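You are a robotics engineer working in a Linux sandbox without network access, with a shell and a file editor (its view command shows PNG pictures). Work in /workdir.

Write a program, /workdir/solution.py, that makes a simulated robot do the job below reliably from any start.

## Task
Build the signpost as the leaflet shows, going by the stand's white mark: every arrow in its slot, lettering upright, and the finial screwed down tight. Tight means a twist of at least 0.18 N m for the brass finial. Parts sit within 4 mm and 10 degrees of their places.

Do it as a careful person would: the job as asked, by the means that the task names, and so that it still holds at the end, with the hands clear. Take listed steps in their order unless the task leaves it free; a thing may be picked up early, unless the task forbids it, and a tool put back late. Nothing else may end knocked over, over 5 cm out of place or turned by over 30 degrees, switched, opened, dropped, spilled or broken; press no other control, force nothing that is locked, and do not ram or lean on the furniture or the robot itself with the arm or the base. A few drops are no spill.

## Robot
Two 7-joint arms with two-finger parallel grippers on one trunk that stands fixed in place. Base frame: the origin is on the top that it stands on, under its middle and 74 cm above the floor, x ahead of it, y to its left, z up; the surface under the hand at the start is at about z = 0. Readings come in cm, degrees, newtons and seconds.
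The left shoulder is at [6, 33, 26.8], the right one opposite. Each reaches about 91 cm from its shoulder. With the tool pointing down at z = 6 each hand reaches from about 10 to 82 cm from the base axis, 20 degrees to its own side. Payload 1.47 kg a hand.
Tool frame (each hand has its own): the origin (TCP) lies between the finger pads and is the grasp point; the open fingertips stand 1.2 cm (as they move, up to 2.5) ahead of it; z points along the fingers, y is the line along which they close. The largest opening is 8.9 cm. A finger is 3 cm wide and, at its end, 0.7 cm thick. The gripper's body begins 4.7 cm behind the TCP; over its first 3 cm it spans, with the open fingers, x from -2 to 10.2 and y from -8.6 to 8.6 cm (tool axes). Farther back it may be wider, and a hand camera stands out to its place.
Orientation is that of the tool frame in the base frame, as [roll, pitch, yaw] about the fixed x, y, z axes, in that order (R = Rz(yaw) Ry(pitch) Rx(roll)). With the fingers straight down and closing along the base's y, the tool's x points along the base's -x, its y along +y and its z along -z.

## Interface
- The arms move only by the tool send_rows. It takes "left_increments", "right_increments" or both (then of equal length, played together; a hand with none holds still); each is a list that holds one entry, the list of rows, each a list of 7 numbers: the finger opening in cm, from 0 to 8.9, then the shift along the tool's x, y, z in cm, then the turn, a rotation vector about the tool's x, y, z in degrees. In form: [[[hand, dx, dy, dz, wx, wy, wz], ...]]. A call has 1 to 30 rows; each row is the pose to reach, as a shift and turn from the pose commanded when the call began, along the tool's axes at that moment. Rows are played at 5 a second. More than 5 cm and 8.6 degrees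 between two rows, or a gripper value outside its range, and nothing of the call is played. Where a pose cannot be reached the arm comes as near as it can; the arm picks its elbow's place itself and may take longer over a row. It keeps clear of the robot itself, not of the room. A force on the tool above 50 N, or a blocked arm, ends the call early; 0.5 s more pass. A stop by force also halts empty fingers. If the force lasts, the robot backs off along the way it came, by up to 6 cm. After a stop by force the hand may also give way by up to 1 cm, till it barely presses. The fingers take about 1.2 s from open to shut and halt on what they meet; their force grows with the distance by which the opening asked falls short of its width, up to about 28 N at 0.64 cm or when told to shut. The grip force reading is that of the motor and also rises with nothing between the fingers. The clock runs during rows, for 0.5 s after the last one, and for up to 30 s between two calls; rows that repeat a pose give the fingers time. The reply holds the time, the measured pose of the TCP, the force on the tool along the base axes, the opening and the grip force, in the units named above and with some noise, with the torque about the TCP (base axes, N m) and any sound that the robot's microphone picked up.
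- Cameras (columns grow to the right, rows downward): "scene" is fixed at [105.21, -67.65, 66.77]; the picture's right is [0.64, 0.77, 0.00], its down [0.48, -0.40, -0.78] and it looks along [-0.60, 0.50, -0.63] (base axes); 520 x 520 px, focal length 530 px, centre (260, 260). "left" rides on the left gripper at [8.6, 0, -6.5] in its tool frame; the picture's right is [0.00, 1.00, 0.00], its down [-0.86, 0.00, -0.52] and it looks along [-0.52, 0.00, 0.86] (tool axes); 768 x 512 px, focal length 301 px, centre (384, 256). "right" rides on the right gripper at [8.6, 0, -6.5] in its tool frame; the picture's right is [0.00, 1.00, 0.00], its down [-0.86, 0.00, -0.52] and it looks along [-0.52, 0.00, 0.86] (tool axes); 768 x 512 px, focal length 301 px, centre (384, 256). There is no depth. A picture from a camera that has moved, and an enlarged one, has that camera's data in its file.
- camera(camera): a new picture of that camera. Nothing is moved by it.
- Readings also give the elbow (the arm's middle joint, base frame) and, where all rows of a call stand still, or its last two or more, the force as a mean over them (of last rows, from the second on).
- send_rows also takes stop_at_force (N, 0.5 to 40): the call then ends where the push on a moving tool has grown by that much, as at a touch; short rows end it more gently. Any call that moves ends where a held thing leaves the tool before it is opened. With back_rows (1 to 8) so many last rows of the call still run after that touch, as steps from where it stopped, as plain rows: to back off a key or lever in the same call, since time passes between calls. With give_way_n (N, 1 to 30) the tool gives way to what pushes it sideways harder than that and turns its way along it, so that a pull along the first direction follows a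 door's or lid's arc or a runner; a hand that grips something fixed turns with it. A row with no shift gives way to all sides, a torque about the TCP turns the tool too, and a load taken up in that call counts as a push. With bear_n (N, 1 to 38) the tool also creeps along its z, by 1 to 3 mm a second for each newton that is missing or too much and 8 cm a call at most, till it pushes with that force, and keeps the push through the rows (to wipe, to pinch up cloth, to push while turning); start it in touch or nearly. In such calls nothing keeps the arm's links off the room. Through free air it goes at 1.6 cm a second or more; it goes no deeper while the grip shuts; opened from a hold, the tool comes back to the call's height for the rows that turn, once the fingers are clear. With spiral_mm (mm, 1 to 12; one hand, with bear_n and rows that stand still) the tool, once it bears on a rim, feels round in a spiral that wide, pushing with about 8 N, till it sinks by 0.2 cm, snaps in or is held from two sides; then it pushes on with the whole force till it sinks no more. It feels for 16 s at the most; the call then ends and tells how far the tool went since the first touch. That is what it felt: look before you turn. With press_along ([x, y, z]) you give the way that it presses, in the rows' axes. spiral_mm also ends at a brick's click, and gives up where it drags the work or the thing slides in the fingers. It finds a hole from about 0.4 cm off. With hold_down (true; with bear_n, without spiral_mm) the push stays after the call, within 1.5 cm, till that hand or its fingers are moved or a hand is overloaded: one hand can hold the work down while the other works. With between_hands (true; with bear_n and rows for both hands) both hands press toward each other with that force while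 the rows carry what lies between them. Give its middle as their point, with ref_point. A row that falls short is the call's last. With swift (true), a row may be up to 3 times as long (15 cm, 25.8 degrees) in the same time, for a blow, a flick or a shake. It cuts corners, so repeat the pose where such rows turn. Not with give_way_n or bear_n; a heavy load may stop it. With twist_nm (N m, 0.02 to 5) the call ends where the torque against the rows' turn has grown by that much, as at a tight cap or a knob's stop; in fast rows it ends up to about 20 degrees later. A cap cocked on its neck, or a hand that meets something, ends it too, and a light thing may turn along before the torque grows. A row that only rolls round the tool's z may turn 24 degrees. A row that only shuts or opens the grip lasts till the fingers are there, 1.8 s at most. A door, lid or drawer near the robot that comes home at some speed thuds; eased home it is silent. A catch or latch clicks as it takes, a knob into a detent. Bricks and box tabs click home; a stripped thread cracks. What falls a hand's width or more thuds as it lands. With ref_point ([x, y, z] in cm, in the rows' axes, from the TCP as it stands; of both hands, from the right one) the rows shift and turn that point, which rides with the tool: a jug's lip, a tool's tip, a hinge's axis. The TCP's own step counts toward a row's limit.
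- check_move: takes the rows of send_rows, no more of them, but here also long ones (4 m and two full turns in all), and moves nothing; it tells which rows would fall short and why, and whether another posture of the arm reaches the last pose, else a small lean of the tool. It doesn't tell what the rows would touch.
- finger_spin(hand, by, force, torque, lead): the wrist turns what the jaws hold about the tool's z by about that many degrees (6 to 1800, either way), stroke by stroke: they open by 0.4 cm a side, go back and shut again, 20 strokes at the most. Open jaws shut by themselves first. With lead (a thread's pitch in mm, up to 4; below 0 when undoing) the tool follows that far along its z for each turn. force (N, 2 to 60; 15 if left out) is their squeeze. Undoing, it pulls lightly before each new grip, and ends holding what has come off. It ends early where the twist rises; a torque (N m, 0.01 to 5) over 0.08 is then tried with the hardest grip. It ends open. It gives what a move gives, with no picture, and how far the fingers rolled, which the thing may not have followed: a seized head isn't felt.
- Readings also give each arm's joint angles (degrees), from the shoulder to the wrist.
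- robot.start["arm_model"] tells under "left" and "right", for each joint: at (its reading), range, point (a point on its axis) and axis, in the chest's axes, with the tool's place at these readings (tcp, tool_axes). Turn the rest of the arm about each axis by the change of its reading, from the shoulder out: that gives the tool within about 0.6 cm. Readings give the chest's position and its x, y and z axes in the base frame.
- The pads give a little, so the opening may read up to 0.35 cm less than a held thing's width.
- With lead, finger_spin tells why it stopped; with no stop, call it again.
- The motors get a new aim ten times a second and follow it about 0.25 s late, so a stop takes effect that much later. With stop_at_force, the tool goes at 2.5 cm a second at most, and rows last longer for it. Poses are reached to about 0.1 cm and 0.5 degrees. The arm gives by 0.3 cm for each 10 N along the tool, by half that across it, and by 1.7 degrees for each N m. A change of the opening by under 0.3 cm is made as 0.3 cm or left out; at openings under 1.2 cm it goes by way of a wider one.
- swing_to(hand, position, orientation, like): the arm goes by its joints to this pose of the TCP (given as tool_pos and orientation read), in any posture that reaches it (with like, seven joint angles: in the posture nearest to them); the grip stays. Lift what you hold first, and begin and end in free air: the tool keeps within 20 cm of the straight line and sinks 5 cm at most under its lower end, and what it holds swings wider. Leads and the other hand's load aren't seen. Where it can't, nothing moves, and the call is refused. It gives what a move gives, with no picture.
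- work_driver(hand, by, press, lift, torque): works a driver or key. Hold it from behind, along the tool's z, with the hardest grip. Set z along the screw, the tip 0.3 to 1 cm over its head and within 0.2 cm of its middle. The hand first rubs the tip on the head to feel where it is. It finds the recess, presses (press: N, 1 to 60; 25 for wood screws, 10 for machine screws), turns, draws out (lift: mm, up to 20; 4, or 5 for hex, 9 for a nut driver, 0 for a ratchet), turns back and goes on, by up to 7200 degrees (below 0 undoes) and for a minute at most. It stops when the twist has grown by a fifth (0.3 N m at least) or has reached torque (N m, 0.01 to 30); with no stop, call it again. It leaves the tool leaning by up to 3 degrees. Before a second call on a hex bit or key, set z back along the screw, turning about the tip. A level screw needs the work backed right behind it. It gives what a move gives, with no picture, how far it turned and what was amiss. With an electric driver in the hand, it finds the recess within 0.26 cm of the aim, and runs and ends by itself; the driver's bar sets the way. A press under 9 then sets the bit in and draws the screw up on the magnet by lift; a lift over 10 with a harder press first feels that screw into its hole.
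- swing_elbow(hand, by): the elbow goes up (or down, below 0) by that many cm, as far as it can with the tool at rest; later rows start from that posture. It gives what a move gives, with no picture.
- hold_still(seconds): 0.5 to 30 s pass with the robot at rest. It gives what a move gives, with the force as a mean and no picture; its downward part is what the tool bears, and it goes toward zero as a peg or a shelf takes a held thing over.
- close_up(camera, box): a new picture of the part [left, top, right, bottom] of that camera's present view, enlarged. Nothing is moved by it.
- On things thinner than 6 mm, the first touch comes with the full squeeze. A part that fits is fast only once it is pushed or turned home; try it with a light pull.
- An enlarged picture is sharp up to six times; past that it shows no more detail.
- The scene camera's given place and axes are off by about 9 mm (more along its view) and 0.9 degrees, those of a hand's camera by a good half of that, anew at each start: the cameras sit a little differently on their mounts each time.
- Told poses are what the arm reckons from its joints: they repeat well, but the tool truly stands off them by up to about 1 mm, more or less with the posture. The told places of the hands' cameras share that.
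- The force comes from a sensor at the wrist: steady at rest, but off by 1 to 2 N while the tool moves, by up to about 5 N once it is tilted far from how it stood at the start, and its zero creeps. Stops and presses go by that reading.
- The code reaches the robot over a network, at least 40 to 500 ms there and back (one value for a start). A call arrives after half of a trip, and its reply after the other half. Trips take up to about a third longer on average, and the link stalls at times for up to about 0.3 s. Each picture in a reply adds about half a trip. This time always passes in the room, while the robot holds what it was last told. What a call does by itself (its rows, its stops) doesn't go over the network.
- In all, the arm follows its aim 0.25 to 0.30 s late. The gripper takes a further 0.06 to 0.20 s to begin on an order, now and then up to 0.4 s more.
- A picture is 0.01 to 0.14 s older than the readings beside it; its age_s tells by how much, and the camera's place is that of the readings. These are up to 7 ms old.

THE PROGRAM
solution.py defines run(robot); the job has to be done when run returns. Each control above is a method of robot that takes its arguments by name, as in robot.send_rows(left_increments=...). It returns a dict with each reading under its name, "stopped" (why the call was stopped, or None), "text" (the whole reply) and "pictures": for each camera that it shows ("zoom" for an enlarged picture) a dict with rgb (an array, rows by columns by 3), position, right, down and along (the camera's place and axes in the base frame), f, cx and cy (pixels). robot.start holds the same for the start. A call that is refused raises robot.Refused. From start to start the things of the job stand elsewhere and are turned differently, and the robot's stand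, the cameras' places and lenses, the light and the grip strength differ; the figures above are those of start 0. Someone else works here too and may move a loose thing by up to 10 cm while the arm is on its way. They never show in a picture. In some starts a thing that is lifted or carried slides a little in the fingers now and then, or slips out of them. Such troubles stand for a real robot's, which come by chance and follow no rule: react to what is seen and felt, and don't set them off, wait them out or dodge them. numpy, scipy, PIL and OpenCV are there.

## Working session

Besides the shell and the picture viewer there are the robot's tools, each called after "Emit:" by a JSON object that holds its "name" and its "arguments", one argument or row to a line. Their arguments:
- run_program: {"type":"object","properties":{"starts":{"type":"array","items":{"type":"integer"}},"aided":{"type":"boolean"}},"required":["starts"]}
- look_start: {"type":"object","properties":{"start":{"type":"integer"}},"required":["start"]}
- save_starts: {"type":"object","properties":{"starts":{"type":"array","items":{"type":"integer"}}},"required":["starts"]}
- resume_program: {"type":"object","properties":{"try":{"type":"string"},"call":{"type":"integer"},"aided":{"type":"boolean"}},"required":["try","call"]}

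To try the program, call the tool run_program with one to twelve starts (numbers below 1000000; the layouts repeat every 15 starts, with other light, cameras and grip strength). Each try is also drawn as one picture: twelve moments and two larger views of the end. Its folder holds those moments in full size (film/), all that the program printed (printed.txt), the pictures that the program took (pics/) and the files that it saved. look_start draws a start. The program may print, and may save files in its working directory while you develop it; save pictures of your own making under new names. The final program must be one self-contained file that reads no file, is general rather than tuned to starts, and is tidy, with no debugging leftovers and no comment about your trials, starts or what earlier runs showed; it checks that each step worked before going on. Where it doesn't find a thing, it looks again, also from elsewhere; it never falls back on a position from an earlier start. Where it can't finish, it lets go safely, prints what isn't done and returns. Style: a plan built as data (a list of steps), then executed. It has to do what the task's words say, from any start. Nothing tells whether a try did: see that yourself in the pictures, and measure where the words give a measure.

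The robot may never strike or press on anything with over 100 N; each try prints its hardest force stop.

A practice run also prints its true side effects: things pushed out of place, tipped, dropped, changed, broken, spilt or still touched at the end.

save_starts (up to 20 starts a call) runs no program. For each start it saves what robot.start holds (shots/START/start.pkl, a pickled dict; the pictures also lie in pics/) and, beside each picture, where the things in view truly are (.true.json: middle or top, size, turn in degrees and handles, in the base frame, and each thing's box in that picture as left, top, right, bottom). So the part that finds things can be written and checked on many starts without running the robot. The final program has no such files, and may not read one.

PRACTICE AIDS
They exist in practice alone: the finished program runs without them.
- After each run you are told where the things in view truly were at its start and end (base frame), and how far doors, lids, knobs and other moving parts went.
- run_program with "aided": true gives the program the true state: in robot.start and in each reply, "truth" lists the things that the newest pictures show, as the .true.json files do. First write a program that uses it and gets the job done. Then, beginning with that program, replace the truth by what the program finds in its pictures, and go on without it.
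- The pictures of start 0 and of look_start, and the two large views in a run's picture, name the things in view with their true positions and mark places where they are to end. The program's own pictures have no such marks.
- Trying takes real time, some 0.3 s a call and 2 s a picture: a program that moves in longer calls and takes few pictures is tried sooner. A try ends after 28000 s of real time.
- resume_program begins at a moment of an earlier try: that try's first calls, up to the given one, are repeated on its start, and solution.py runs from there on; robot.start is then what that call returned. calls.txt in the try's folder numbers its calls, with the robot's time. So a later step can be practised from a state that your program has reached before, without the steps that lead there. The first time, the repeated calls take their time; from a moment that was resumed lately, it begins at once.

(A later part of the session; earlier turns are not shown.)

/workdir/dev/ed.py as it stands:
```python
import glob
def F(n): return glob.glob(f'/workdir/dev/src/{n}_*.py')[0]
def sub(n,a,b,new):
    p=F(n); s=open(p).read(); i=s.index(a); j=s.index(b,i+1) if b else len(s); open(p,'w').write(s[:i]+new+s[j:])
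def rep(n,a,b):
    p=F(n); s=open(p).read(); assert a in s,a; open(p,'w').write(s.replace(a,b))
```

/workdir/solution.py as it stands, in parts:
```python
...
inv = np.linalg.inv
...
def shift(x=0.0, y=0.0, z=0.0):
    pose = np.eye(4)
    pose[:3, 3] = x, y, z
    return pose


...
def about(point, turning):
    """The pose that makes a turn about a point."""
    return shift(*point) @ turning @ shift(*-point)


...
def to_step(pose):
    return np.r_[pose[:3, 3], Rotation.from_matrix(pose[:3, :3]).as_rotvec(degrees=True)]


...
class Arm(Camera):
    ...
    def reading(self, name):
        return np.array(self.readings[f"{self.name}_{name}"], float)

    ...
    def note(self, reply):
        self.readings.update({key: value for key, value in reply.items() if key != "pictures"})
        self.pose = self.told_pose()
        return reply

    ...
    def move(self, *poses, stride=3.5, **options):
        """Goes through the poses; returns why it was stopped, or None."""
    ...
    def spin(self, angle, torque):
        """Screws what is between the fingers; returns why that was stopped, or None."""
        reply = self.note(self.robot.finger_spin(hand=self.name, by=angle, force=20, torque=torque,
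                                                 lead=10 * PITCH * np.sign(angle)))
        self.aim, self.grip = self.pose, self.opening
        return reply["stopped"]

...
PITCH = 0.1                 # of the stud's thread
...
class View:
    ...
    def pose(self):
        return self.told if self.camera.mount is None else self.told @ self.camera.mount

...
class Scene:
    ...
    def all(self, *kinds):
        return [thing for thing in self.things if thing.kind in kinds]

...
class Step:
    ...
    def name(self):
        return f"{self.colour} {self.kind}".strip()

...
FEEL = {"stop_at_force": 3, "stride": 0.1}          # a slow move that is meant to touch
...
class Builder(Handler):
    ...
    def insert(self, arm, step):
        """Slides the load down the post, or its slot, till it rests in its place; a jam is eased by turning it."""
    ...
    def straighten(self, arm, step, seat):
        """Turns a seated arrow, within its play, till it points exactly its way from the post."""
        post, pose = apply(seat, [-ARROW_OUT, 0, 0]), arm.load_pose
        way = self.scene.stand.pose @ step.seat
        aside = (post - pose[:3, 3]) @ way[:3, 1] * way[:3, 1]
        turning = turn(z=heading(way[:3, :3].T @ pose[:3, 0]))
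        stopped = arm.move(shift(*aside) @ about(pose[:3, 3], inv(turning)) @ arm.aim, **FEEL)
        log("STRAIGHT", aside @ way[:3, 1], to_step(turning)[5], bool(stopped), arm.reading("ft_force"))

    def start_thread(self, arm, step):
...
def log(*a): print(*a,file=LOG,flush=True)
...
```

```bash
cd /workdir; for s in 51 52 46 53 54 59; do echo -n "$s: "; grep -h STRAIGHT runs/031_start$s/log.txt | python3 -c "
import sys
for l in sys.stdin:
    p=l.split(); print('%.2f/%.1f/%s'%(float(p[1]),float(p[2]),p[3][0]),end='  ')
print()"; done; grep -n -B14 -A3 'STRAIGHT.*True' runs/031_start54/log.txt | cut -c1-230 | tail -42
```

```text
51: 0.12/-1.1/F  0.12/-0.1/F  -0.02/0.4/F  0.02/-0.7/F  -0.02/-1.8/F  -0.06/0.1/F  0.03/-0.3/F  -0.05/-0.1/F  0.03/-0.0/F  
52: 0.02/-0.5/F  0.11/-0.6/F  0.07/-0.5/F  0.01/0.2/F  -0.01/-0.5/F  0.02/-1.0/F  0.04/-0.9/F  -0.11/0.1/F  -0.08/-0.8/F  
46: -0.01/-0.0/F  0.04/0.2/F  -0.08/0.5/F  -0.05/0.3/F  0.01/-0.0/F  0.02/0.2/F  0.02/-0.6/F  0.00/0.4/F  -0.02/-0.0/F  
53: 0.04/0.1/F  -0.03/1.1/F  -0.20/1.7/T  -0.01/0.2/F  -0.06/-0.5/F  0.03/-0.2/F  -0.05/-0.4/F  -0.07/-0.2/F  0.13/-2.4/F  
54: 0.06/0.1/F  0.12/-0.7/F  0.03/-0.2/T  0.17/-1.6/F  -0.03/0.3/F  -0.11/2.7/F  -0.27/1.5/F  -0.01/0.4/F  0.31/-2.2/T  
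59: -0.07/0.0/F  0.07/-0.7/F  0.01/-0.3/F  -0.16/-0.3/F  -0.02/-0.3/F  0.10/-0.2/F  0.04/-0.0/F  -0.16/0.3/F  0.24/-1.2/F  
377-hold red arrow 2 0.86 134 [ 0.01 -0.09  0.01 -0.18  0.01 -0.09] loose 0.86 [ 0.01 -0.09  0.01 -0.18  0.01 -0.09]
378-   truth-load [ 0.07  0.11 -0.01] 0
379-263 send_rows right {'rows': 2, 'last': [0.0, 0.7, -4.41, 0.55, -0.0, 0.0, -0.0]} -> [39.31, -14.36, 15.5] [-180.0, -37.5, 41.4] F [-0.1, 0.1, -0.1] T [0.0, -0.01, -0.02] o 1.19 22.8 
380-socket 0.73 395 [-0.05 -0.02  0.04  0.01 -0.01 -0.34]
381-264 send_rows right {'stop_at_force': 7, 'rows': 1, 'last': [0.0, -0.06, -0.01, 0.1, 0.21, 0.05, -0.14]} -> [39.34, -14.39, 15.44] [-180.0, -37.5, 41.3] F [-0.1, 0.0, 0.3] T [-0.03, 0.01, -0.03] o 1.19 23.1 
382-265 pic right None None
383-hold red arrow 1 0.88 41 [ 0.01 -0.1   0.01  0.07 -0.04 -0.05] loose 0.88 [ 0.01 -0.1   0.01  0.07 -0.04 -0.05]
384-   truth-load [0.1  0.06 0.  ] 0
385-socket 0.75 508 [-0.05 -0.02  0.04  0.02 -0.03 -0.31]
386-266 send_rows right {'stop_at_force': 7, 'rows': 1, 'last': [0.0, -0.27, 0.01, 0.35, -0.24, 0.05, -0.06]} -> [39.37, -14.33, 15.04] [-180.0, -37.5, 41.4] F [0.0, 0.3, 0.4] T [-0.06, 0.04, -0.04] o 1.19 22.2 
387-267 send_rows right {'stop_at_force': 3, 'rows': 21, 'last': [0.0, -1.22, -0.0, 1.59, -0.0, 0.0, -0.0]} -> [39.39, -14.33, 13.02] [-180.0, -37.5, 41.4] F [-0.1, 0.2, 0.2] T [-0.03, 0.01, -0.04] o 1.19 23.0 
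388-268 send_rows right {'stop_at_force': 3, 'rows': 25, 'last': [0.0, -1.47, -0.0, 1.92, -0.0, 0.0, -0.0]} -> [39.39, -14.3, 11.23] [-180.0, -37.5, 41.4] F [-0.4, 0.2, 1.6] T [-0.03, 0.0, -0.04] o 1.19 22.5 stopped in row 22 (rig
389-SEATED [-0.04 -0.02 -0.07 -0.03 -0.07 -0.09] [-0.4  0.2  1.6] [-0.03  0.   -0.04]
390-269 send_rows right {'stop_at_force': 3, 'rows': 1, 'last': [0.0, 0.0, 0.03, 0.0, 0.09, -0.0, -0.12]} -> [39.39, -14.32, 11.24] [-180.0, -37.5, 41.3] F [0.2, 0.5, 0.5] T [-0.05, 0.0, -0.06] o 1.19 23.1 stopped in row 1 (right 
391:STRAIGHT 0.026022772769077926 -0.15188663614566747 True [0.2 0.5 0.5]
392-270 send_rows right {'rows': 3, 'last': [2.1, 0.0, 0.0, 0.0, 0.0, 0.0, 0.0]} -> [39.39, -14.32, 11.24] [-180.0, -37.5, 41.3] F [-0.1, 0.2, 0.4] T [-0.05, 0.01, -0.04] o 2.12 0.0 
393-271 send_rows right {'stop_at_force': 7, 'rows': 3, 'last': [2.1, 5.19, 0.0, -6.76, 0.0, 0.0, 0.0]} -> [39.33, -14.37, 19.79] [-180.0, -37.5, 41.4] F [-0.2, 0.4, 0.4] T [-0.06, 0.01, -0.06] o 2.12 0.1 
394-272 pic right None None
--
927-hold black arrow 1 0.86 84 [-0.01 -0.01  0.02 -0.15 -0.07 -0.09] loose 0.86 [-0.01 -0.01  0.02 -0.15 -0.07 -0.09]
928-   truth-load [0.13 0.14 0.27] 1
929-socket 0.81 507 [ 0.01 -0.04  0.04  0.01 -0.01  0.18]
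930-589 send_rows right {'stop_at_force': 7, 'rows': 1, 'last': [0.0, -0.1, 0.01, 0.42, 0.14, 0.19, 0.04]} -> [40.07, -13.8, 25.9] [-179.4, -14.4, 41.8] F [-0.5, 0.4, 0.6] T [-0.08, -0.07, -0.06] o 1.19 23.0 
931-590 send_rows right {'stop_at_force': 3, 'rows': 20, 'last': [0.0, -0.49, 0.01, 1.94, -0.0, 0.0, -0.0]} -> [40.1, -13.81, 24.69] [-179.4, -14.4, 41.8] F [-0.7, 0.2, 0.8] T [-0.06, -0.04, -0.05] o 1.19 23.3 stopped in row 16 (r
932-RIM [-0.04  0.04 -0.38 -0.18  0.07 -0.15] [-0.7  0.2  0.8]
933-591 send_rows right {'bear_n': 5, 'spiral_mm': 2.5, 'press_along': [-0.2, 0.0, 1.0], 'rows': 2, 'last': [0.0, 0.0, 0.0, 0.0, -0.0, -0.0, 0.0]} -> [39.75, -13.61, 21.87] [180.0, -15.4, 38.8] F [-0.8, 1.2, 6.5] T [0.03, -0.21, -
934-592 pic right None None
935-hold black arrow 1 0.83 40 [ 0.2  -0.02 -0.3  -0.01 -0.43 -0.22] loose 0.83 [ 0.2  -0.02 -0.3  -0.01 -0.43 -0.22]
936-   truth-load [0.14 0.15 0.27] 1
937-FELT [ 0.02 -0.34 -0.04  0.32  0.52 -3.21] [-0.8  1.2  6.5]
938-593 send_rows right {'stop_at_force': 3, 'rows': 8, 'last': [0.0, -0.19, 0.0, 0.68, 0.0, 0.0, 0.0]} -> [39.74, -13.59, 21.89] [179.8, -15.0, 39.1] F [1.0, 0.7, 1.4] T [-0.03, -0.14, -0.08] o 1.19 23.1 stopped in row 2 (right h
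939-SEATED [-0.06 -0.38 -0.03  0.5   0.29 -2.89] [1.  0.7 1.4] [-0.03 -0.14 -0.08]
940-594 send_rows right {'stop_at_force': 3, 'rows': 3, 'last': [0.0, 0.01, 0.28, 0.01, 0.58, 0.01, -2.15]} -> [39.76, -13.63, 21.89] [180.0, -15.1, 39.6] F [2.8, 0.5, 0.6] T [-0.08, -0.14, -0.15] o 1.19 23.1 stopped in row 2 (rig
941:STRAIGHT 0.30527592290568323 -2.226139412857675 True [2.8 0.5 0.6]
942-595 send_rows right {'rows': 3, 'last': [2.1, 0.0, 0.0, 0.0, 0.0, -0.0, 0.0]} -> [39.64, -13.67, 21.88] [179.8, -14.6, 40.1] F [-0.5, 0.3, 0.6] T [-0.05, -0.07, -0.06] o 2.12 0.0 
943-596 send_rows right {'stop_at_force': 7, 'rows': 3, 'last': [2.1, 2.24, 0.0, -8.32, 0.0, -0.0, 0.0]} -> [39.66, -13.67, 30.52] [179.8, -14.7, 40.1] F [-0.6, 0.2, 0.5] T [-0.03, -0.09, -0.07] o 2.12 0.1 
944-597 pic right None None
```

```bash
cd /workdir; cat > /tmp/e.py <<'EOF'
import sys; sys.path.insert(0,'/workdir/dev')
from ed import *
rep(85,'''        stopped = arm.move(shift(*aside) @ about(pose[:3, 3], inv(turning)) @ arm.aim, **FEEL)
        log("STRAIGHT", aside @ way[:3, 1], to_step(turning)[5], bool(stopped), arm.reading("ft_force"))
''','''        goal = shift(*aside) @ about(pose[:3, 3], inv(turning)) @ arm.aim
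        if arm.move(goal, **FEEL):
            arm.move(goal, **FEEL)
        log("STRAIGHT", aside @ way[:3, 1], to_step(turning)[5], to_step(inv(goal) @ arm.pose), arm.reading("ft_force"))
''')
rep(20,'''        reply = self.note(self.robot.finger_spin(hand=self.name, by=angle, force=20, torque=torque,
                                                 lead=10 * PITCH * np.sign(angle)))
        self.aim, self.grip = self.pose, self.opening
''','''        height = self.pose[2, 3]
        reply = self.note(self.robot.finger_spin(hand=self.name, by=angle, force=20, torque=torque, lead=10 * PITCH))
        self.aim, self.grip = self.pose, self.opening
        if self.pose[2, 3] > height + 0.1:
            self.move(shift(z=height - self.pose[2, 3]) @ self.aim)
''')
rep(20,'"""Screws what is between the fingers; returns why that was stopped, or None."""','"""Screws down what is between the fingers, and keeps them low; returns why that was stopped, or None."""')
EOF
python3 /tmp/e.py
cat > dev/final.py <<'EOF'
"""writes the final solution.py: the sources without log/record"""
import ast,glob
src='\n\n'.join(open(f).read() for f in sorted(glob.glob('/workdir/dev/src/*.py')))
lines=src.split('\n'); drop=set()
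def dbg(n):
    if isinstance(n,ast.Expr) and isinstance(n.value,ast.Call) and getattr(n.value.func,'id','') in('log','record'): return True
    if isinstance(n,ast.Assign) and ast.unparse(n).startswith('self.cost ='): return True
    return isinstance(n,ast.If) and not n.orelse and all(map(dbg,n.body))
for n in ast.walk(ast.parse(src)):
    if dbg(n): drop|=set(range(n.lineno-1,n.end_lineno))
out='\n'.join(l for k,l in enumerate(lines) if k not in drop)
tree=ast.parse(out); open('/workdir/solution.py','w').write(out)
print(len(out.split('\n')),'lines')
for k,l in enumerate(out.split('\n')):
    if len(l)>120: print('long',k+1,len(l),l.strip()[:60])
# unused names
import collections
uses=collections.Counter()
for n in ast.walk(tree):
    if isinstance(n,ast.Name) and isinstance(n.ctx,ast.Load): uses[n.id]+=1
    if isinstance(n,ast.Attribute) and isinstance(n.ctx,ast.Load): uses[n.attr]+=1
for n in ast.walk(tree):
    if isinstance(n,(ast.FunctionDef,ast.ClassDef)) and not uses[n.name] and not n.name.startswith('__') and n.name!='run': print('unused def',n.name)
    if isinstance(n,ast.Attribute) and isinstance(n.ctx,ast.Store) and not uses[n.attr]: print('unused attr',n.attr,n.lineno)
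    if isinstance(n,ast.FunctionDef):
        loads={m.id for m in ast.walk(n) if isinstance(m,ast.Name) and isinstance(m.ctx,ast.Load)}
        for m in ast.walk(n):
            if isinstance(m,ast.Name) and isinstance(m.ctx,ast.Store) and m.id not in loads and m.id!='_': print('unused local',n.name,m.id,m.lineno)
        for a in n.args.args:
            if a.arg not in loads and a.arg!='self': print('unused arg',n.name,a.arg)
for n in tree.body:
    if isinstance(n,ast.Assign):
        for m in ast.walk(n.targets[0]):
            if isinstance(m,ast.Name) and not uses[m.id]: print('unused global',m.id)
    if isinstance(n,(ast.Import,ast.ImportFrom)):
        for a in n.names:
            if not uses[a.asname or a.name]: print('unused import',a.name)
EOF
python3 dev/final.py; grep -nE '\blog\(|record\(|print\(' solution.py
```

```text
2360 lines
long 1367 121 found = [(frame @ shift(middle, 0, share * top) @ downward(s
long 1397 122 return cv2.dilate(heights, cv2.getStructuringElement(cv2.MOR
long 2104 122 others = self.scene.blinds(socket.pose, arm.load, socket, st
unused def hand_points
unused local sweep pixels 827
unused local sweep scale 827
unused local start_thread seat 2206
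708:    def footprint(self):
914:        spots = apply(inv(self.frame), np.concatenate([view.footprint() for view in views]))
918:        middles = [view.footprint().mean(0) * [1, 1, 0] for view in views]
1101:    return np.log(np.median(np.concatenate([[[128] * 3], *colours]), axis=0) + 8)
2236:                print(f"the finial bears a twist of {twist:.2f} N m")
2239:        print("not done: the finial is not tight")
2336:                print(f"{step}: {trouble}")
2349:                print(trouble)
2359:        print(f"not done: {step}")
```

```bash
cd /workdir; cat dev/src/40_vision.py dev/src/50_scene.py
```

```text
# ---------------------------------------------------------------- fitting shapes to pictures

FREE = (3.0, 3.0, 3.0, 40.0, 40.0, 40.0)    # how far a fit may stray: along x, y, z and about them


class View:
    """A picture, the pose of its camera, and the boxes that are in its way: the fingers and their load."""

    def __init__(self, picture, camera):
        self.rgb, self.camera, self.blinds, self.load = picture["rgb"], camera, [], []
        self.wobble = 0.0012    # by what angle (radians) the camera may look off its told way
        self.swell = 0.008      # by what share a thing may look larger or smaller than its shape
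        self.told = shift(*picture["position"])
        axes = np.transpose([picture["right"], picture["down"], picture["along"]])
        self.told[:3, :3] = Rotation.from_matrix(axes).as_matrix()
        self.f, self.centre = picture["f"], np.array([picture["cx"], picture["cy"]]) - 0.5
        self.size = np.array(self.rgb.shape[1::-1])
        self.images, self.edges = {}, (0, None)

    @property
    def pose(self):
        return self.told if self.camera.mount is None else self.told @ self.camera.mount

    def project(self, points):
        """The pixels and the depths of points."""
        pose = self.pose
        local = (points - pose[:3, 3]) @ pose[:3, :3]
        depth = np.maximum(local[..., 2], 0.1)
        return self.centre + self.f * local[..., :2] / depth[..., None], depth

    def inside(self, pixels, margin=4):
        return ((pixels > margin) & (pixels < self.size - 1 - margin)).all(-1)

    def footprint(self):
        """The picture's corners on the table."""
        pixels = np.array([[0, 0], [1, 0], [1, 1], [0, 1]]) * self.size
        rays = np.c_[(pixels - self.centre) / self.f, np.ones(4)] @ self.pose[:3, :3].T
        rays /= norm(rays, axis=1, keepdims=True)
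        return self.pose[:3, 3] + rays * self.pose[2, 3] / np.maximum(-rays[:, 2:], 0.6)

    def sees(self, points, others=()):
        shown = self.inside(self.project(points)[0])
        for boxes, slack in ((self.blinds + self.load, -0.03), (others, 0.12)):
            shown[shown] = ~hidden(points[shown], self.pose[:3, 3], boxes, slack)
        return shown

    def image(self, blur):
        """The picture, smoothed, on a scale on which dark and light edges count alike."""
        level = int(np.clip(np.round(np.log2(blur)), 0, 3))
        if level not in self.images:
            self.images[level] = cv2.GaussianBlur(np.sqrt(self.rgb.astype(np.float32) + 6), (0, 0), 0.8 * 2 ** level)
        return self.images[level], 2 ** level

    def outline(self, shape, pose, others=()):
        """A shape's edge points in sight, with their pixels, their normals there and the cm per pixel."""
        if not self.inside(self.project(apply(pose, shape.hull))[0], -60).any():
            return np.zeros((0, 3)), np.zeros((0, 2)), np.zeros((0, 2)), np.zeros(0)
        points, tangents = shape.outline(apply(inv(pose), self.pose[:3, 3]))
        points, tangents = apply(pose, points), tangents @ pose[:3, :3].T
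        pixels, depth = self.project(points)
        ways = (self.project(points + 0.01 * tangents)[0] - pixels) * 100 * depth[:, None] / self.f
        lengths = norm(ways, axis=1)
        keep = self.sees(points, others) & (lengths > 0.2)
        normals = ways[keep][:, ::-1] * [1, -1] / lengths[keep, None]
        return points[keep], pixels[keep], normals, depth[keep] / self.f


def sample(image, pixels):
    pixels = pixels.astype(np.float32)
    return cv2.remap(image, pixels[..., 0], pixels[..., 1], cv2.INTER_LINEAR, borderMode=cv2.BORDER_REPLICATE)


def find_edges(view, shape, pose, reach, others, nudge):
    """Looks across each edge of the shape for one in the picture; the nudge shifts (cm) and swells the shape in it.

    Returns for each point how its place across the edge changes with a step of the pose and of the nudge,
    how far off the picture's edge lies (cm), how clear that edge is (0 to 1), and the cm per pixel.
    """
    points, pixels, normals, scale = view.outline(shape, pose, others)
    if len(points) < 8:
        return np.zeros((0, 9)), np.zeros(0), np.zeros(0), np.zeros(0)
    spokes = pixels - pixels.mean(0)
    pixels = pixels + nudge[:2] / scale[:, None] + nudge[2] * spokes
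    stride = np.maximum(reach / scale / 8, 0.4)
    image, blur = view.image(np.median(stride))
    taps = np.arange(-10, 11)
    across = pixels[:, None] + (stride[:, None] * taps)[..., None] * normals[:, None]
    along = (normals[:, ::-1] * [1, -1] * np.clip(0.07 / scale, 1, 5)[:, None])[:, None]
    strip = sum(sample(image, across + k * along) for k in (-1, 0, 1)) / 3
    slope = norm(strip[:, 2:] - strip[:, :-2], axis=2) / (2 * stride[:, None]) * blur
    before, middle, after = slope[:, :-2], slope[:, 1:-1], slope[:, 2:]
    clear = middle ** 2 / (middle ** 2 + 0.2 ** 2) * ((middle >= before) & (middle > after))
    best = np.argmax(clear * middle ** 0.3 * np.exp(-(taps[2:-2] / 8) ** 2), axis=1)
    before, middle, after, clear = (values[np.arange(len(best)), best] for values in (before, middle, after, clear))
    offset = best - 8 + np.clip(0.5 * (after - before) / np.maximum(2 * middle - before - after, 1e-6), -0.5, 0.5)
    inward = -((pixels - view.centre) * normals).sum(1) / view.f
    pull = np.c_[normals, inward] @ view.pose[:3, :3].T @ pose[:3, :3]
    turning = np.radians(np.cross(apply(inv(pose), points), pull))
    return np.c_[pull, turning, normals, (spokes * normals).sum(1) * scale], offset * stride * scale, clear, scale


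@dataclass
class Fit:
    pose: np.ndarray
    score: float            # the share of the shape's edges that the pictures bear out
    count: int              # how many edge points were in sight
    doubt: np.ndarray       # the pose's covariance, in its own axes


def fit(shape, pose, views, others=(), slack=FREE, reaches=(0.3, 0.2, 0.12, 0.08)):
    """Moves a shape till its edges lie on those of the pictures; slack (deviations or a covariance) holds it back."""
    expected, doubt = pose, np.diag(np.square(slack)) if np.ndim(slack) == 1 else slack
    wobbles = [[view.wobble * norm(view.pose[:3, 3] - pose[:3, 3])] * 2 + [view.swell] for view in views]
    tie, nudges = inv(block_diag(doubt, np.diag(np.square(wobbles).ravel()))), np.zeros((len(views), 3))
    for reach in (*reaches, reaches[-1]):
        found = [find_edges(view, shape, pose, reach, others, nudge) for view, nudge in zip(views, nudges)]
        slopes, offsets, clear, scale = (np.concatenate(column) for column in zip(*found))
        if len(offsets) < 8:
            return Fit(pose, 0.0, 0, doubt)
        slopes = np.c_[slopes[:, :6], block_diag(*(columns[0][:, 6:] for columns in found))]
        spread = np.hypot(0.015, 0.6 * scale)
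        trust = clear / spread ** 2 * min(1.0, 40 * len(views) / len(offsets))
        astray, step = np.r_[to_step(inv(expected) @ pose), nudges.ravel()], np.zeros(len(tie))
        for width in np.array([1.0, 0.6, 0.4, 0.3]) * reach:
            misses = offsets - slopes @ step
            weights = trust / (1 + (misses / np.maximum(width, spread)) ** 2) ** 2
            weight = slopes.T * weights @ slopes + tie
            step = np.linalg.solve(weight, slopes.T * weights @ offsets - tie @ astray)
        pose, nudges = pose @ from_step(step[:6]), nudges + step[6:].reshape(-1, 3)
    score = np.mean(clear * np.exp(-0.5 * ((offsets - slopes @ step) / (1.4 * spread)) ** 2))
    return Fit(pose, float(score), len(offsets), inv(weight)[:6, :6])


def edge_maps(view, reach):
    """For eight directions, how strong (in %) an edge of that direction lies within reach pixels of each pixel."""
    radius = int(np.clip(np.round(reach), 1, 12))
    if view.edges[0] != radius:
        image, blur = view.image(radius / 4)
        dx, dy = (cv2.Sobel(image, cv2.CV_32F, *order, scale=blur / 8) for order in ((1, 0), (0, 1)))
        xx, xy, yy = (np.einsum("ijk,ijk->ij", *pair) for pair in ((dx, dx), (dx, dy), (dy, dy)))
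        strength, double = 100 * np.hypot(2 * xy, xx - yy) / (xx + yy + 0.25 ** 2), np.arctan2(2 * xy, xx - yy)
        window = cv2.getStructuringElement(cv2.MORPH_ELLIPSE, (radius | 1, radius | 1))
        maps = (np.uint8(strength * cv2.pow(np.maximum(np.cos(double - k * np.pi / 4), 0), 3)) for k in range(8))
        maps = np.int8([cv2.GaussianBlur(cv2.dilate(layer, window), (0, 0), radius / 2) for layer in maps])
        view.edges = radius, maps - np.int8(0.6 * maps.mean(0))
    return view.edges[1]


def sweep(shape, pose, views, offsets, reach, others=(), most=70):
    """How well the shape's edges meet those of the pictures when it is shifted by each of the offsets."""
    total, count = np.zeros(len(offsets)), np.zeros(len(offsets))
    for view in views:
        points, pixels, normals, scale = view.outline(shape, pose, others)
        if len(points) < 12:
            continue
        maps = edge_maps(view, reach * view.f / view.project(pose[:3, 3])[1])
        pick = np.linspace(0, len(points) - 1, min(most, len(points))).astype(int)
        ways = np.round(np.arctan2(normals[pick, 1], normals[pick, 0]) * 8 / np.pi).astype(int) % 8
        spots = view.project(points[pick] + offsets[:, None])[0]
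        shown = view.inside(spots, 0)
        spots = np.where(shown[..., None], spots + 0.5, 0).astype(int)
        total += (maps[ways, spots[..., 1], spots[..., 0]] * shown).sum(1)
        count += shown.sum(1)
    return total / (count + 15)


def grid(radius, spacing):
    """Level offsets that fill a circle."""
    line = np.arange(-int(radius / spacing), int(radius / spacing) + 1) * spacing
    offsets = np.stack(np.meshgrid(line, line, [0.0]), -1).reshape(-1, 3)
    return offsets[norm(offsets, axis=1) <= radius]


def align(shape, pose, views, radius, others=(), **options):
    """A fit from a pose that may be off by the radius."""
    offsets = grid(radius, max(0.1, radius / 12))
    best = offsets[np.argmax(sweep(shape, pose, views, offsets, max(0.12, radius / 12), others))]
    return fit(shape, shift(*best) @ pose, views, others, **options)
# ---------------------------------------------------------------- what is on the table

COUNTS = {"board": 2, "block": 4, "arrow": 9, "roof": 1, "collar": 1, "finial": 1}
# The rounds of a search: which kinds, how many of their ways to lie, whether tipped too, and the score asked.
SEARCHES = [(["board"], 1, False, 0.45), (PARTS[:4], 1, False, 0.68), (PARTS, 3, False, 0.68),
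            (PARTS, 3, True, 0.6), (PARTS, 3, True, 0.42)]


@dataclass(eq=False)
class Thing:
    kind: str
    pose: np.ndarray
    sure: bool = True           # whether its pose is beyond doubt, an arrow's top and bottom included
    colour: str = ""
    seat: np.ndarray = None     # its pose in the stand's frame, once it is on the stand

    def __str__(self):
        return f"{self.colour} {self.kind}".strip()

    @property
    def shape(self):
        return SHAPES[self.kind]

    @property
    def at(self):
        return self.pose[:3, 3]


class Scene:
    """The things as they were last seen."""

    def __init__(self):
        self.things = []
        self.mirages = []       # what looked like a part, but was none when seen closely

    def all(self, *kinds):
        return [thing for thing in self.things if thing.kind in kinds]

    def loose(self, *kinds):
        return [thing for thing in self.all(*kinds) if thing.seat is None]

    @property
    def stand(self):
        return next(iter(self.all("stand")), None)

    def put_stand(self, pose):
        self.stand.pose = pose
        for thing in self.things:
            if thing.seat is not None:
                thing.pose = pose @ thing.seat

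    def bulk(self, *but):
        """The room that is taken, as boxes."""
        return TRUNK + [part for thing in self.things if thing not in but
                        for part in moved(thing.pose, thing.shape.bulk)]

    def tall(self, *but):
        """The boxes that an arm's links might meet."""
        return [part for part in self.bulk(*but) if corners([part])[:, 2].max() > 6.5]

    def blinds(self, pose, *but):
        """The boxes that may hide a thing at that pose."""
        near = [thing for thing in self.things if thing not in but and
                (thing.kind in ("stand", "board", "leaflet") or norm(thing.at - pose[:3, 3]) < 14 + thing.at[2])]
        return TRUNK[:2] + [part for thing in near for part in moved(thing.pose, thing.shape.bulk)]

    def lacking(self, kind):
        return COUNTS[kind] - len(self.all(kind))

    def fits_in(self, kind, pose):
        """Whether a thing could be there, with all the others where they are."""
        if any(mirage.kind == kind and norm(mirage.at - pose[:3, 3]) < 1.5 for mirage in self.mirages):
            return False
        inner = apply(pose, 0.7 * SHAPES[kind].hull)
        inner = np.r_[inner, (inner + pose[:3, 3]) / 2, [pose[:3, 3]]]
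        return inner[:, 2].min() > -0.1 and distances(inner, self.bulk()).min() > -0.1

    def confirm(self, thing, views, radius=0.5):
        """Fits a thing that was seen before; returns the fit."""
        others = self.blinds(thing.pose, thing)
        if thing.kind not in PARTS:
            return align(thing.shape, thing.pose, views, radius, others, slack=(0.3, 0.3, 0.05, 0.05, 0.05, 0.5),
                         reaches=(0.4, 0.3, 0.2, 0.12))
        found = align(thing.shape, thing.pose, views, radius, others, slack=(0.3, 0.3, 0.3, 3, 3, 3))
        return found if thing.seat is not None else laid_flat(thing.kind, found, views, others)

    def tint(self, pose, half, views, *but):
        """The logarithms of the colour of a box's upper face over those of the boards."""
        wood = [paint(*moved(board.pose, board.shape.bulk)[0], views, self.bulk(board)) for board in self.all("board")]
        return paint(pose, half, views, self.blinds(pose, *but)) - np.mean(wood or 0, axis=0)

    def looks_right(self, kind, pose, views):
        """Whether a thing has the colour of its kind, where that is telling: the finial is of brass."""
        if kind != "finial":
            return True
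        red, _, blue = self.tint(shift(*apply(pose, BALL_AT * UP)), (0.9, 0.9, 1.0), views)
        log("tint", pose[:3, 3], round(red - blue, 2))
        return red - blue > -0.15

    def discover(self, views):
        """Searches the views for the things that are lacking, the plainly lying ones first."""
        for kinds, ways, tipped, enough in SEARCHES:
            kinds, boards = [kind for kind in kinds if self.lacking(kind)], self.all("board")
            if not kinds:
                continue
            space = EdgeSpace(views, 0.3, [board.pose for board in boards], self.bulk(*boards))
            candidates = [(kind, refine(kind, pose, views, self.blinds(pose)))
                          for kind in kinds for lying in LYING[kind][:ways]
                          for pose in space.peaks(kind, lying, tipped, self.lacking(kind) + len(self.mirages) + 2)]
            for kind, found in sorted(candidates, key=lambda candidate: -candidate[1].score):
                if (found.score > enough and self.lacking(kind) and self.fits_in(kind, found.pose)
                        and self.looks_right(kind, found.pose, views)):
                    plain = kind != "arrow" and found.score > 0.72 and slant(found.pose) < 1
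                    self.things.append(Thing(kind, found.pose, sure=plain or kind == "board"))

    def name_arrows(self, views):
        """Gives the arrows that have no colour yet those that are left over."""
        arrows = [arrow for arrow in self.all("arrow") if not arrow.colour]
        colours = [colour for colour in ARROWS if all(arrow.colour != colour for arrow in self.all("arrow"))]
        paints = [self.tint(arrow.pose, (4.7, 0.6, 1.3), views, arrow) for arrow in arrows]
        gaps = np.array([[norm(seen - ARROWS[colour][1]) for colour in colours] for seen in paints])
        for row, column in zip(*linear_sum_assignment(gaps)) if arrows else ():
            arrows[row].colour = colours[column]

    def settle(self, thing, views):
        """Makes sure of a part from close views; an arrow's word tells its top from its bottom."""
        others = self.blinds(thing.pose, thing)
        found = refine(thing.kind, thing.pose, views, others)
        if found.score < 0.58:
            return
        thing.pose, thing.sure = found.pose, True
        if thing.kind == "arrow":
            margin = uprightness(ARROWS[thing.colour][0], thing.pose, views, others)
            thing.pose, thing.sure = thing.pose @ turn(x=180 * (margin < 0)), abs(margin) > 0.3
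```

```bash
cd /workdir; cat dev/src/45_search.py dev/src/48_lettering.py
```

```text
# ---------------------------------------------------------------- finding things in pictures

PARTS = ("block", "arrow", "roof", "collar", "finial")
# How each kind can lie: its turn from upright, the turn about the vertical after which it looks the same,
# and the step in which that turn is tried.
LYING = {
    "stand": [(turn(), 360, 6)],
    "board": [(turn(), 180, 1.5)],
    "block": [(turn(), 90, 9), (turn(x=180), 90, 9), (turn(x=90), 360, 9)],
    "arrow": [(turn(), 360, 6), (turn(x=90), 360, 6)],
    "roof": [(turn(), 0, 20), (turn(x=180), 0, 20)],
    "collar": [(turn(), 90, 11.25), (turn(x=90), 180, 11.25)],
    "finial": [(turn(), 0, 20), (turn(y=ON_SIDE), 360, 15)],
}


def lowest(kind, pose):
    """The height of a thing's lowest point."""
    return apply(pose, SHAPES[kind].hull)[:, 2].min()


def resting(kind, attitude, height=0.0):
    """The pose in which a thing with that attitude stands at that height."""
    return shift(z=height - lowest(kind, attitude)) @ attitude


def rests(kind, attitude, period, step, tipped):
    """Yields how a thing may rest: its pose, the turns to try, and how far outside a board it may then be."""
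    yaws = np.arange(0, period or 1, step)
    yield resting(kind, attitude), yaws, (0.5, np.inf)
    if kind in PARTS:
        yield resting(kind, attitude, BOARD_TOP), yaws, (-np.inf, 0.8)
    for tip, way in itertools.product((12, 23) if tipped else (), np.arange(0, period or 1, 45)):
        tipping = turn(z=way) @ turn(y=tip) @ turn(z=-way)
        yield resting(kind, tipping @ attitude), np.arange(0, 360, step), (-1.0, 5.0)


def unexplained(view, boards, solids):
    """A mask of the pixels that show neither one of the solids nor the edge of a board."""
    mask = np.ones(view.size[::-1], np.int8)
    for part in [*solids, *view.blinds, *view.load]:
        pixels, depth = view.project(skin([part], 8.0))
        if (depth > 1).any():
            shadow = cv2.convexHull(np.int32(pixels[depth > 1]))
            cv2.polylines(cv2.fillConvexPoly(mask, shadow, 0), [shadow], True, 0, 4)
    for pose in boards:
        _, pixels, normals, scale = view.outline(SHAPES["board"], pose)
        for pixel, run in zip(pixels, normals[:, ::-1] * [0.5, -0.5] / scale[:, None]):
            cv2.line(mask, np.int32(pixel - run), np.int32(pixel + run), 0, 5)
    return mask


class EdgeSpace:
    """Where the views agree on level edges of unknown things: a map for each height and direction."""

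    RISE, LAYERS = 0.6, 12

    def __init__(self, views, cell, boards=(), solids=()):
        self.cell, self.frame = cell, turn(z=heading(views[0].pose[:3, 0]))
        spots = apply(inv(self.frame), np.concatenate([view.footprint() for view in views]))
        self.frame = self.frame @ shift(*spots.min(0)[:2])
        size = tuple(int(side / cell) for side in np.ptp(spots, axis=0)[:2])
        masks = [unexplained(view, boards, solids) for view in views]
        middles = [view.footprint().mean(0) * [1, 1, 0] for view in views]
        edges = [edge_maps(view, cell * view.f / view.project(middle)[1]) * mask
                 for view, middle, mask in zip(views, middles, masks)]
        self.maps = np.array([self.layer(k * self.RISE, size, zip(views, middles, masks, edges))
                              for k in range(self.LAYERS)])
        table = np.ones(size[::-1], np.uint8)
        for pose in boards:
            cv2.fillConvexPoly(table, self.shadow("board", pose), 0)
        self.outside = (away(table == 0) - away(table == 1)) * cell

    def layer(self, height, size, pictures):
        maps, seen = np.zeros((8, *size[::-1]), np.float32), 0.5
        for view, middle, mask, edges in pictures:
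            spots = apply(inv(self.frame), middle) + [[0, 0, height], [5, 0, height], [5, 5, height], [0, 5, height]]
            pixels = view.project(apply(self.frame, spots))[0]
            warp = cv2.getPerspectiveTransform(np.float32(pixels), np.float32(spots[:, :2] / self.cell))
            for way in range(8):
                run = level(22.5 * way)[:2] @ (pixels[[1, 3]] - pixels[0])
                maps[way] += cv2.warpPerspective(np.int16(edges[round(heading(run) / 22.5 + 4) % 8]), warp, size)
            seen = seen + cv2.warpPerspective(np.uint8(mask), warp, size)
        return np.int16(maps / np.maximum(seen, 2.0))

    def shadow(self, kind, pose):
        """The cells under a thing."""
        cells = apply(inv(self.frame) @ pose, SHAPES[kind].hull)[:, :2] / self.cell
        return cv2.convexHull(np.int32(np.round(cells)))

    def peaks(self, kind, lying, tipped, count):
        """Yields the poses at which the outline of a thing that lies so meets the edges best."""
        best, which, poses = np.zeros(self.outside.shape, np.int16), np.zeros(self.outside.shape, np.int16), []
        for rest, yaws, (least, most) in rests(kind, *lying, tipped):
            points, tangents = SHAPES[kind].outline(apply(inv(rest), 300 * UP))
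            points, tangents = apply(rest, points), tangents @ rest[:3, :3].T
            keep = np.flatnonzero((abs(tangents[:, 2]) < 0.8) & (points[:, 2] < (self.LAYERS - 0.5) * self.RISE))
            keep = keep[np.linspace(0, len(keep) - 1, 64).astype(int)]
            rim = int(norm(points[keep, :2], axis=1).max() / self.cell) + 2
            allowed = ((self.outside >= least) & (self.outside <= most))[rim:-rim, rim:-rim]
            left, top, columns, rows = cv2.boundingRect(np.uint8(allowed))
            allowed = allowed[top:top + rows, left:left + columns]
            window = np.s_[top + rim:top + rim + rows, left + rim:left + rim + columns]
            for yaw in yaws:
                cells = np.round(apply(turn(z=yaw), points[keep]) / [self.cell, self.cell, self.RISE]).astype(int)
                ways = np.round((heading(tangents[keep].T) + yaw) / 22.5).astype(int) % 8
                score = np.zeros(allowed.shape, np.int16)
                for (x, y, layer), way in zip((cells + [left + rim, top + rim, 0]).tolist(), ways.tolist()):
                    score += self.maps[layer, way, y:y + rows, x:x + columns]
                better = (score > best[window]) & allowed
                best[window][better], which[window][better] = score[better], len(poses)
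                poses.append(turn(z=yaw) @ rest)
        for _ in range(count):
            y, x = np.unravel_index(np.argmax(best), best.shape)
            if best[y, x] < 64 * 12:
                return
            pose = self.frame @ shift(x * self.cell, y * self.cell) @ poses[which[y, x]]
            yield pose
            cv2.fillConvexPoly(best, self.shadow(kind, pose), 0)


def refine(kind, pose, views, others):
    """Fits a thing from a rough pose, and from those that are easily taken for it."""
    shape, starts = SHAPES[kind], [pose]
    if kind not in PARTS:
        return fit(shape, pose, views, others, slack=(2, 2, 0.05, 0.05, 0.05, 4), reaches=(0.6, 0.4, 0.3, 0.2))
    if kind == "arrow":
        starts = [pose @ shift(slide) @ turn(z=flip) for slide in (0, -0.5, 0.5, -1.1, 1.1) for flip in (0, 180)]
    if kind in ("roof", "finial"):
        starts = [shift(z=rise) @ pose for rise in (0, -0.5, 0.5)]
    if kind == "finial":
        attitudes = [turn()] + [turn(z=yaw) @ turn(y=ON_SIDE) for yaw in range(0, 360, 40)]
        starts += [shift(*apply(pose, BALL_AT * UP)) @ attitude @ shift(z=-BALL_AT) for attitude in attitudes]
    best = Fit(pose, 0.0, 0, None)
    for count, start in enumerate(starts):
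        found = fit(shape, start, views, others, (1, 1, 1, 15, 15, 15), (0.4, 0.3, 0.2, 0.12))
        best = found if found.score > best.score else best
        if count and not 0.33 < best.score < 0.82:
            break
    return laid_flat(kind, best, views, others)


def laid_flat(kind, found, views, others):
    """The fit of a part that lies flat on the table or a board, if the pictures bear that out as well."""
    axis, pose = np.argmax(np.abs(found.pose[2, :3])), found.pose
    lean = np.cross(pose[:3, axis] * np.sign(pose[2, axis]), UP)
    angle = np.degrees(np.arcsin(min(norm(lean), 1.0)))
    if kind == "finial" and axis < 2:
        axis, pose = 0, shift(*pose[:3, 3]) @ turn(z=heading(pose[:3, 2])) @ turn(y=ON_SIDE)
    elif kind == "finial" or angle < 16:
        pose = about(pose[:3, 3], turn(*unit(lean + 1e-12) * angle)) @ pose
    else:
        return found
    pose = resting(kind, pose, BOARD_TOP * (lowest(kind, pose) > BOARD_TOP / 2))
    slack = np.r_[[1.0] * 3, [0.15] * 3]
    slack[[axis, axis + 3]] = 0.05, 10
    flat = fit(SHAPES[kind], pose, views, others, slack, (0.3, 0.2, 0.12))
    return flat if flat.score > found.score - (0.15 if angle < 8 or kind == "finial" else 0.04) else found


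def calibrate(arm, views, stand, others=()):
    """Finds from views of the stand how the hand's camera sits on its mount.

    Returns the stand's pose, or None if the views don't agree.
    """
    arm.mount = np.eye(4)
    prior = np.diag(1 / np.square([0.7] * 6 + [9, 9, 0.07, 0.04, 0.04, 9]))
    for radius in (2.2, 0.6, 0.2, 0.2):
        tilt = to_step(inv(shift(*stand[:2, 3]) @ turn(z=heading(stand[:3, 0]))) @ stand)
        sightings = []
        for view in views:
            found = align(SHAPES["stand"], stand, [view], radius, others, slack=(2, 2, 1.5, 1, 1, 3))
            if found.score > 0.4:
                swing = carry(inv(stand) @ view.pose)
                trust = inv(found.doubt + swing * np.repeat([0.03, 0.04], 3) ** 2 @ swing.T)
                sightings.append((np.c_[-swing, np.eye(6)], to_step(inv(stand) @ found.pose), trust))
        misses = np.zeros(len(sightings))
        for _ in range(5):
            weight, wanted = prior, -prior @ np.r_[to_step(arm.mount), tilt]
            for (slopes, offset, trust), miss in zip(sightings, misses):
                pull = slopes.T @ trust / (1 + miss / 8)
                weight, wanted = weight + pull @ slopes, wanted + pull @ offset
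            step = np.linalg.solve(weight, wanted)
            misses = np.array([(slopes @ step - offset) @ trust @ (slopes @ step - offset)
                               for slopes, offset, trust in sightings])
        arm.mount, stand = arm.mount @ from_step(step[:6]), stand @ from_step(step[6:])
    if (misses < 30).sum() >= len(views) - 1:
        return stand
    arm.mount = None
    return None


def calibrate_fixed(camera, stand, others):
    """Finds from a view of the stand, its foot first and then its tip, how the fixed camera sits on its mount."""
    view = camera.zoom(apply(stand, 9 * UP), 40)
    view.wobble, view.swell = 1e-5, 1e-4

    def seen_at(pose):
        camera.mount = inv(view.told) @ stand @ inv(pose) @ view.pose

    for radius in (6.0, 1.0, 0.3):
        seen_at(align(SHAPES["stand"], stand, [view], radius, others, slack=(2, 2, 2, 1, 1, 1)).pose)
    tip = align(SHAPES["tip"], stand, [view], 1.0, others, slack=(0.3, 0.3, 0.01, 0.01, 0.01, 0.01))
    lean = np.cross(UP, apply(inv(stand), tip.pose[:3, 3])) / (POST_TOP - FOOT_TOP)
    seen_at(stand @ about(FOOT_TOP * UP, turn(*np.degrees(lean))))
    found = fit(SHAPES["stand"], stand, [view], others, (2, 2, 2, 0.1, 0.1, 1), (0.2, 0.12, 0.08))
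    seen_at(found.pose)
    log("fixed camera", round(found.score, 2), round(tip.score, 2), found.count, to_step(camera.mount))
    if min(found.score, tip.score) < 0.6:
        camera.mount = None


def find_leaflet(views, near):
    """Looks for the leaflet about a place; the first view faces it."""
    shape, offsets, rough = SHAPES["leaflet"], grid(26, 0.9), []
    for yaw in heading(views[0].pose[:3, 3] - near) + np.arange(-36, 37, 3):
        pose = shift(*near[:2]) @ turn(z=yaw)
        scores = sweep(shape, pose, views[:1], offsets, 1.0, most=140)
        for _ in range(2):
            best = offsets[np.argmax(scores)]
            rough.append((scores.max(), shift(*best) @ pose))
            scores[norm(offsets - best, axis=1) < 3] = -np.inf
    rough.sort(key=lambda entry: -entry[0])
    fits = [fit(shape, pose, views, slack=(2, 2, 0.1, 0.1, 0.1, 3), reaches=(1.2, 0.8, 0.5, 0.3))
            for _, pose in rough[:8]]
    return max(fits, key=lambda found: found.score)
# ---------------------------------------------------------------- telling the arrows apart

# Each arrow's word, and its paint as the logarithms of its red, green and blue over those of a board.
ARROWS = {
    "yellow": ("HENS", (0.41, 0.47, -0.16)), "blue": ("POND", (-0.92, -0.33, 0.58)),
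    "red": ("BARN", (0.17, -0.47, -0.15)), "orange": ("GATE", (0.38, 0.01, -0.2)),
    "green": ("WOODS", (-0.78, -0.04, -0.19)), "white": ("HOME", (0.32, 0.51, 0.86)),
    "purple": ("HERBS", (-0.4, -0.52, 0.45)), "pink": ("ROSES", (0.4, 0.22, 0.73)),
    "black": ("BEES", (-0.93, -0.74, -0.36)),
}


def paint(pose, half, views, others):
    """The logarithms of the usual colour on the upper face of a box."""
    axis = np.argmax(np.abs(pose[2, :3]))
    spots = np.stack(np.meshgrid(*[np.linspace(-0.65, 0.65, 7)] * 3), -1).reshape(-1, 3)
    spots[:, axis] = np.sign(pose[2, axis])
    spots = apply(pose, np.unique(spots, axis=0) * half)
    colours = [sample(view.rgb, view.project(spots)[0][None])[0][view.sees(spots, others)] for view in views]
    return np.log(np.median(np.concatenate([[[128] * 3], *colours]), axis=0) + 8)


def ink(picture):
    """The lettering in a picture of a plain face, cut to its extent and brought to a standard size and contrast."""
    grey = cv2.GaussianBlur(np.float32(picture.sum(2)), (0, 0), 1)
    grey *= np.sign(grey[8:-8].mean() - np.median(np.c_[grey[8:-8, :4], grey[8:-8, -4:]]))
    grey -= np.percentile(grey, 12, axis=1, keepdims=True)
    marked = grey > 0.45 * np.percentile(grey, 97)
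    rows, columns = (np.flatnonzero(marked.mean(axis) > 0.06) for axis in (1, 0))
    if len(rows) < 5 or len(columns) < 20:
        return np.zeros((20, 80))
    word = cv2.resize(grey[rows[0]:rows[-1] + 1, columns[0]:columns[-1] + 1], (80, 20), interpolation=cv2.INTER_AREA)
    word = cv2.GaussianBlur(word, (0, 0), 1.3)
    return unit(word - word.mean())


@lru_cache(maxsize=None)
def printed(word):
    sheet = np.zeros((60, 220, 3), np.uint8)
    return ink(cv2.putText(sheet, word, (15, 45), cv2.FONT_HERSHEY_SIMPLEX, 1.4, (255, 255, 255), 5).astype(float))


def face_picture(pose, view, others):
    """An arrow's lettered face as it would look from straight ahead, or None if the view shows it poorly."""
    sight = apply(inv(pose), view.pose[:3, 3])
    side = np.sign(sight[1])
    along, up = np.meshgrid(-0.1 - side * np.linspace(-3.4, 3.4, 136), np.linspace(1.0, -1.0, 40))
    spots = apply(pose, np.stack([along, 0 * up + 0.6 * side, up], -1))
    if view.f * abs(sight[1]) / (sight @ sight) < 7 or not view.sees(spots[::4, ::8].reshape(-1, 3), others).all():
        return None
    return sample(view.rgb, view.project(spots)[0]).astype(float)


def uprightness(word, pose, views, others):
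    """How much better an arrow's faces show the word the right way up than upside down."""
    pictures = [face_picture(pose, view, others) for view in views]
    marks = [ink(picture) for picture in pictures if picture is not None]
    return sum(np.sum((mark - mark[::-1, ::-1]) * printed(word)) for mark in marks)
```

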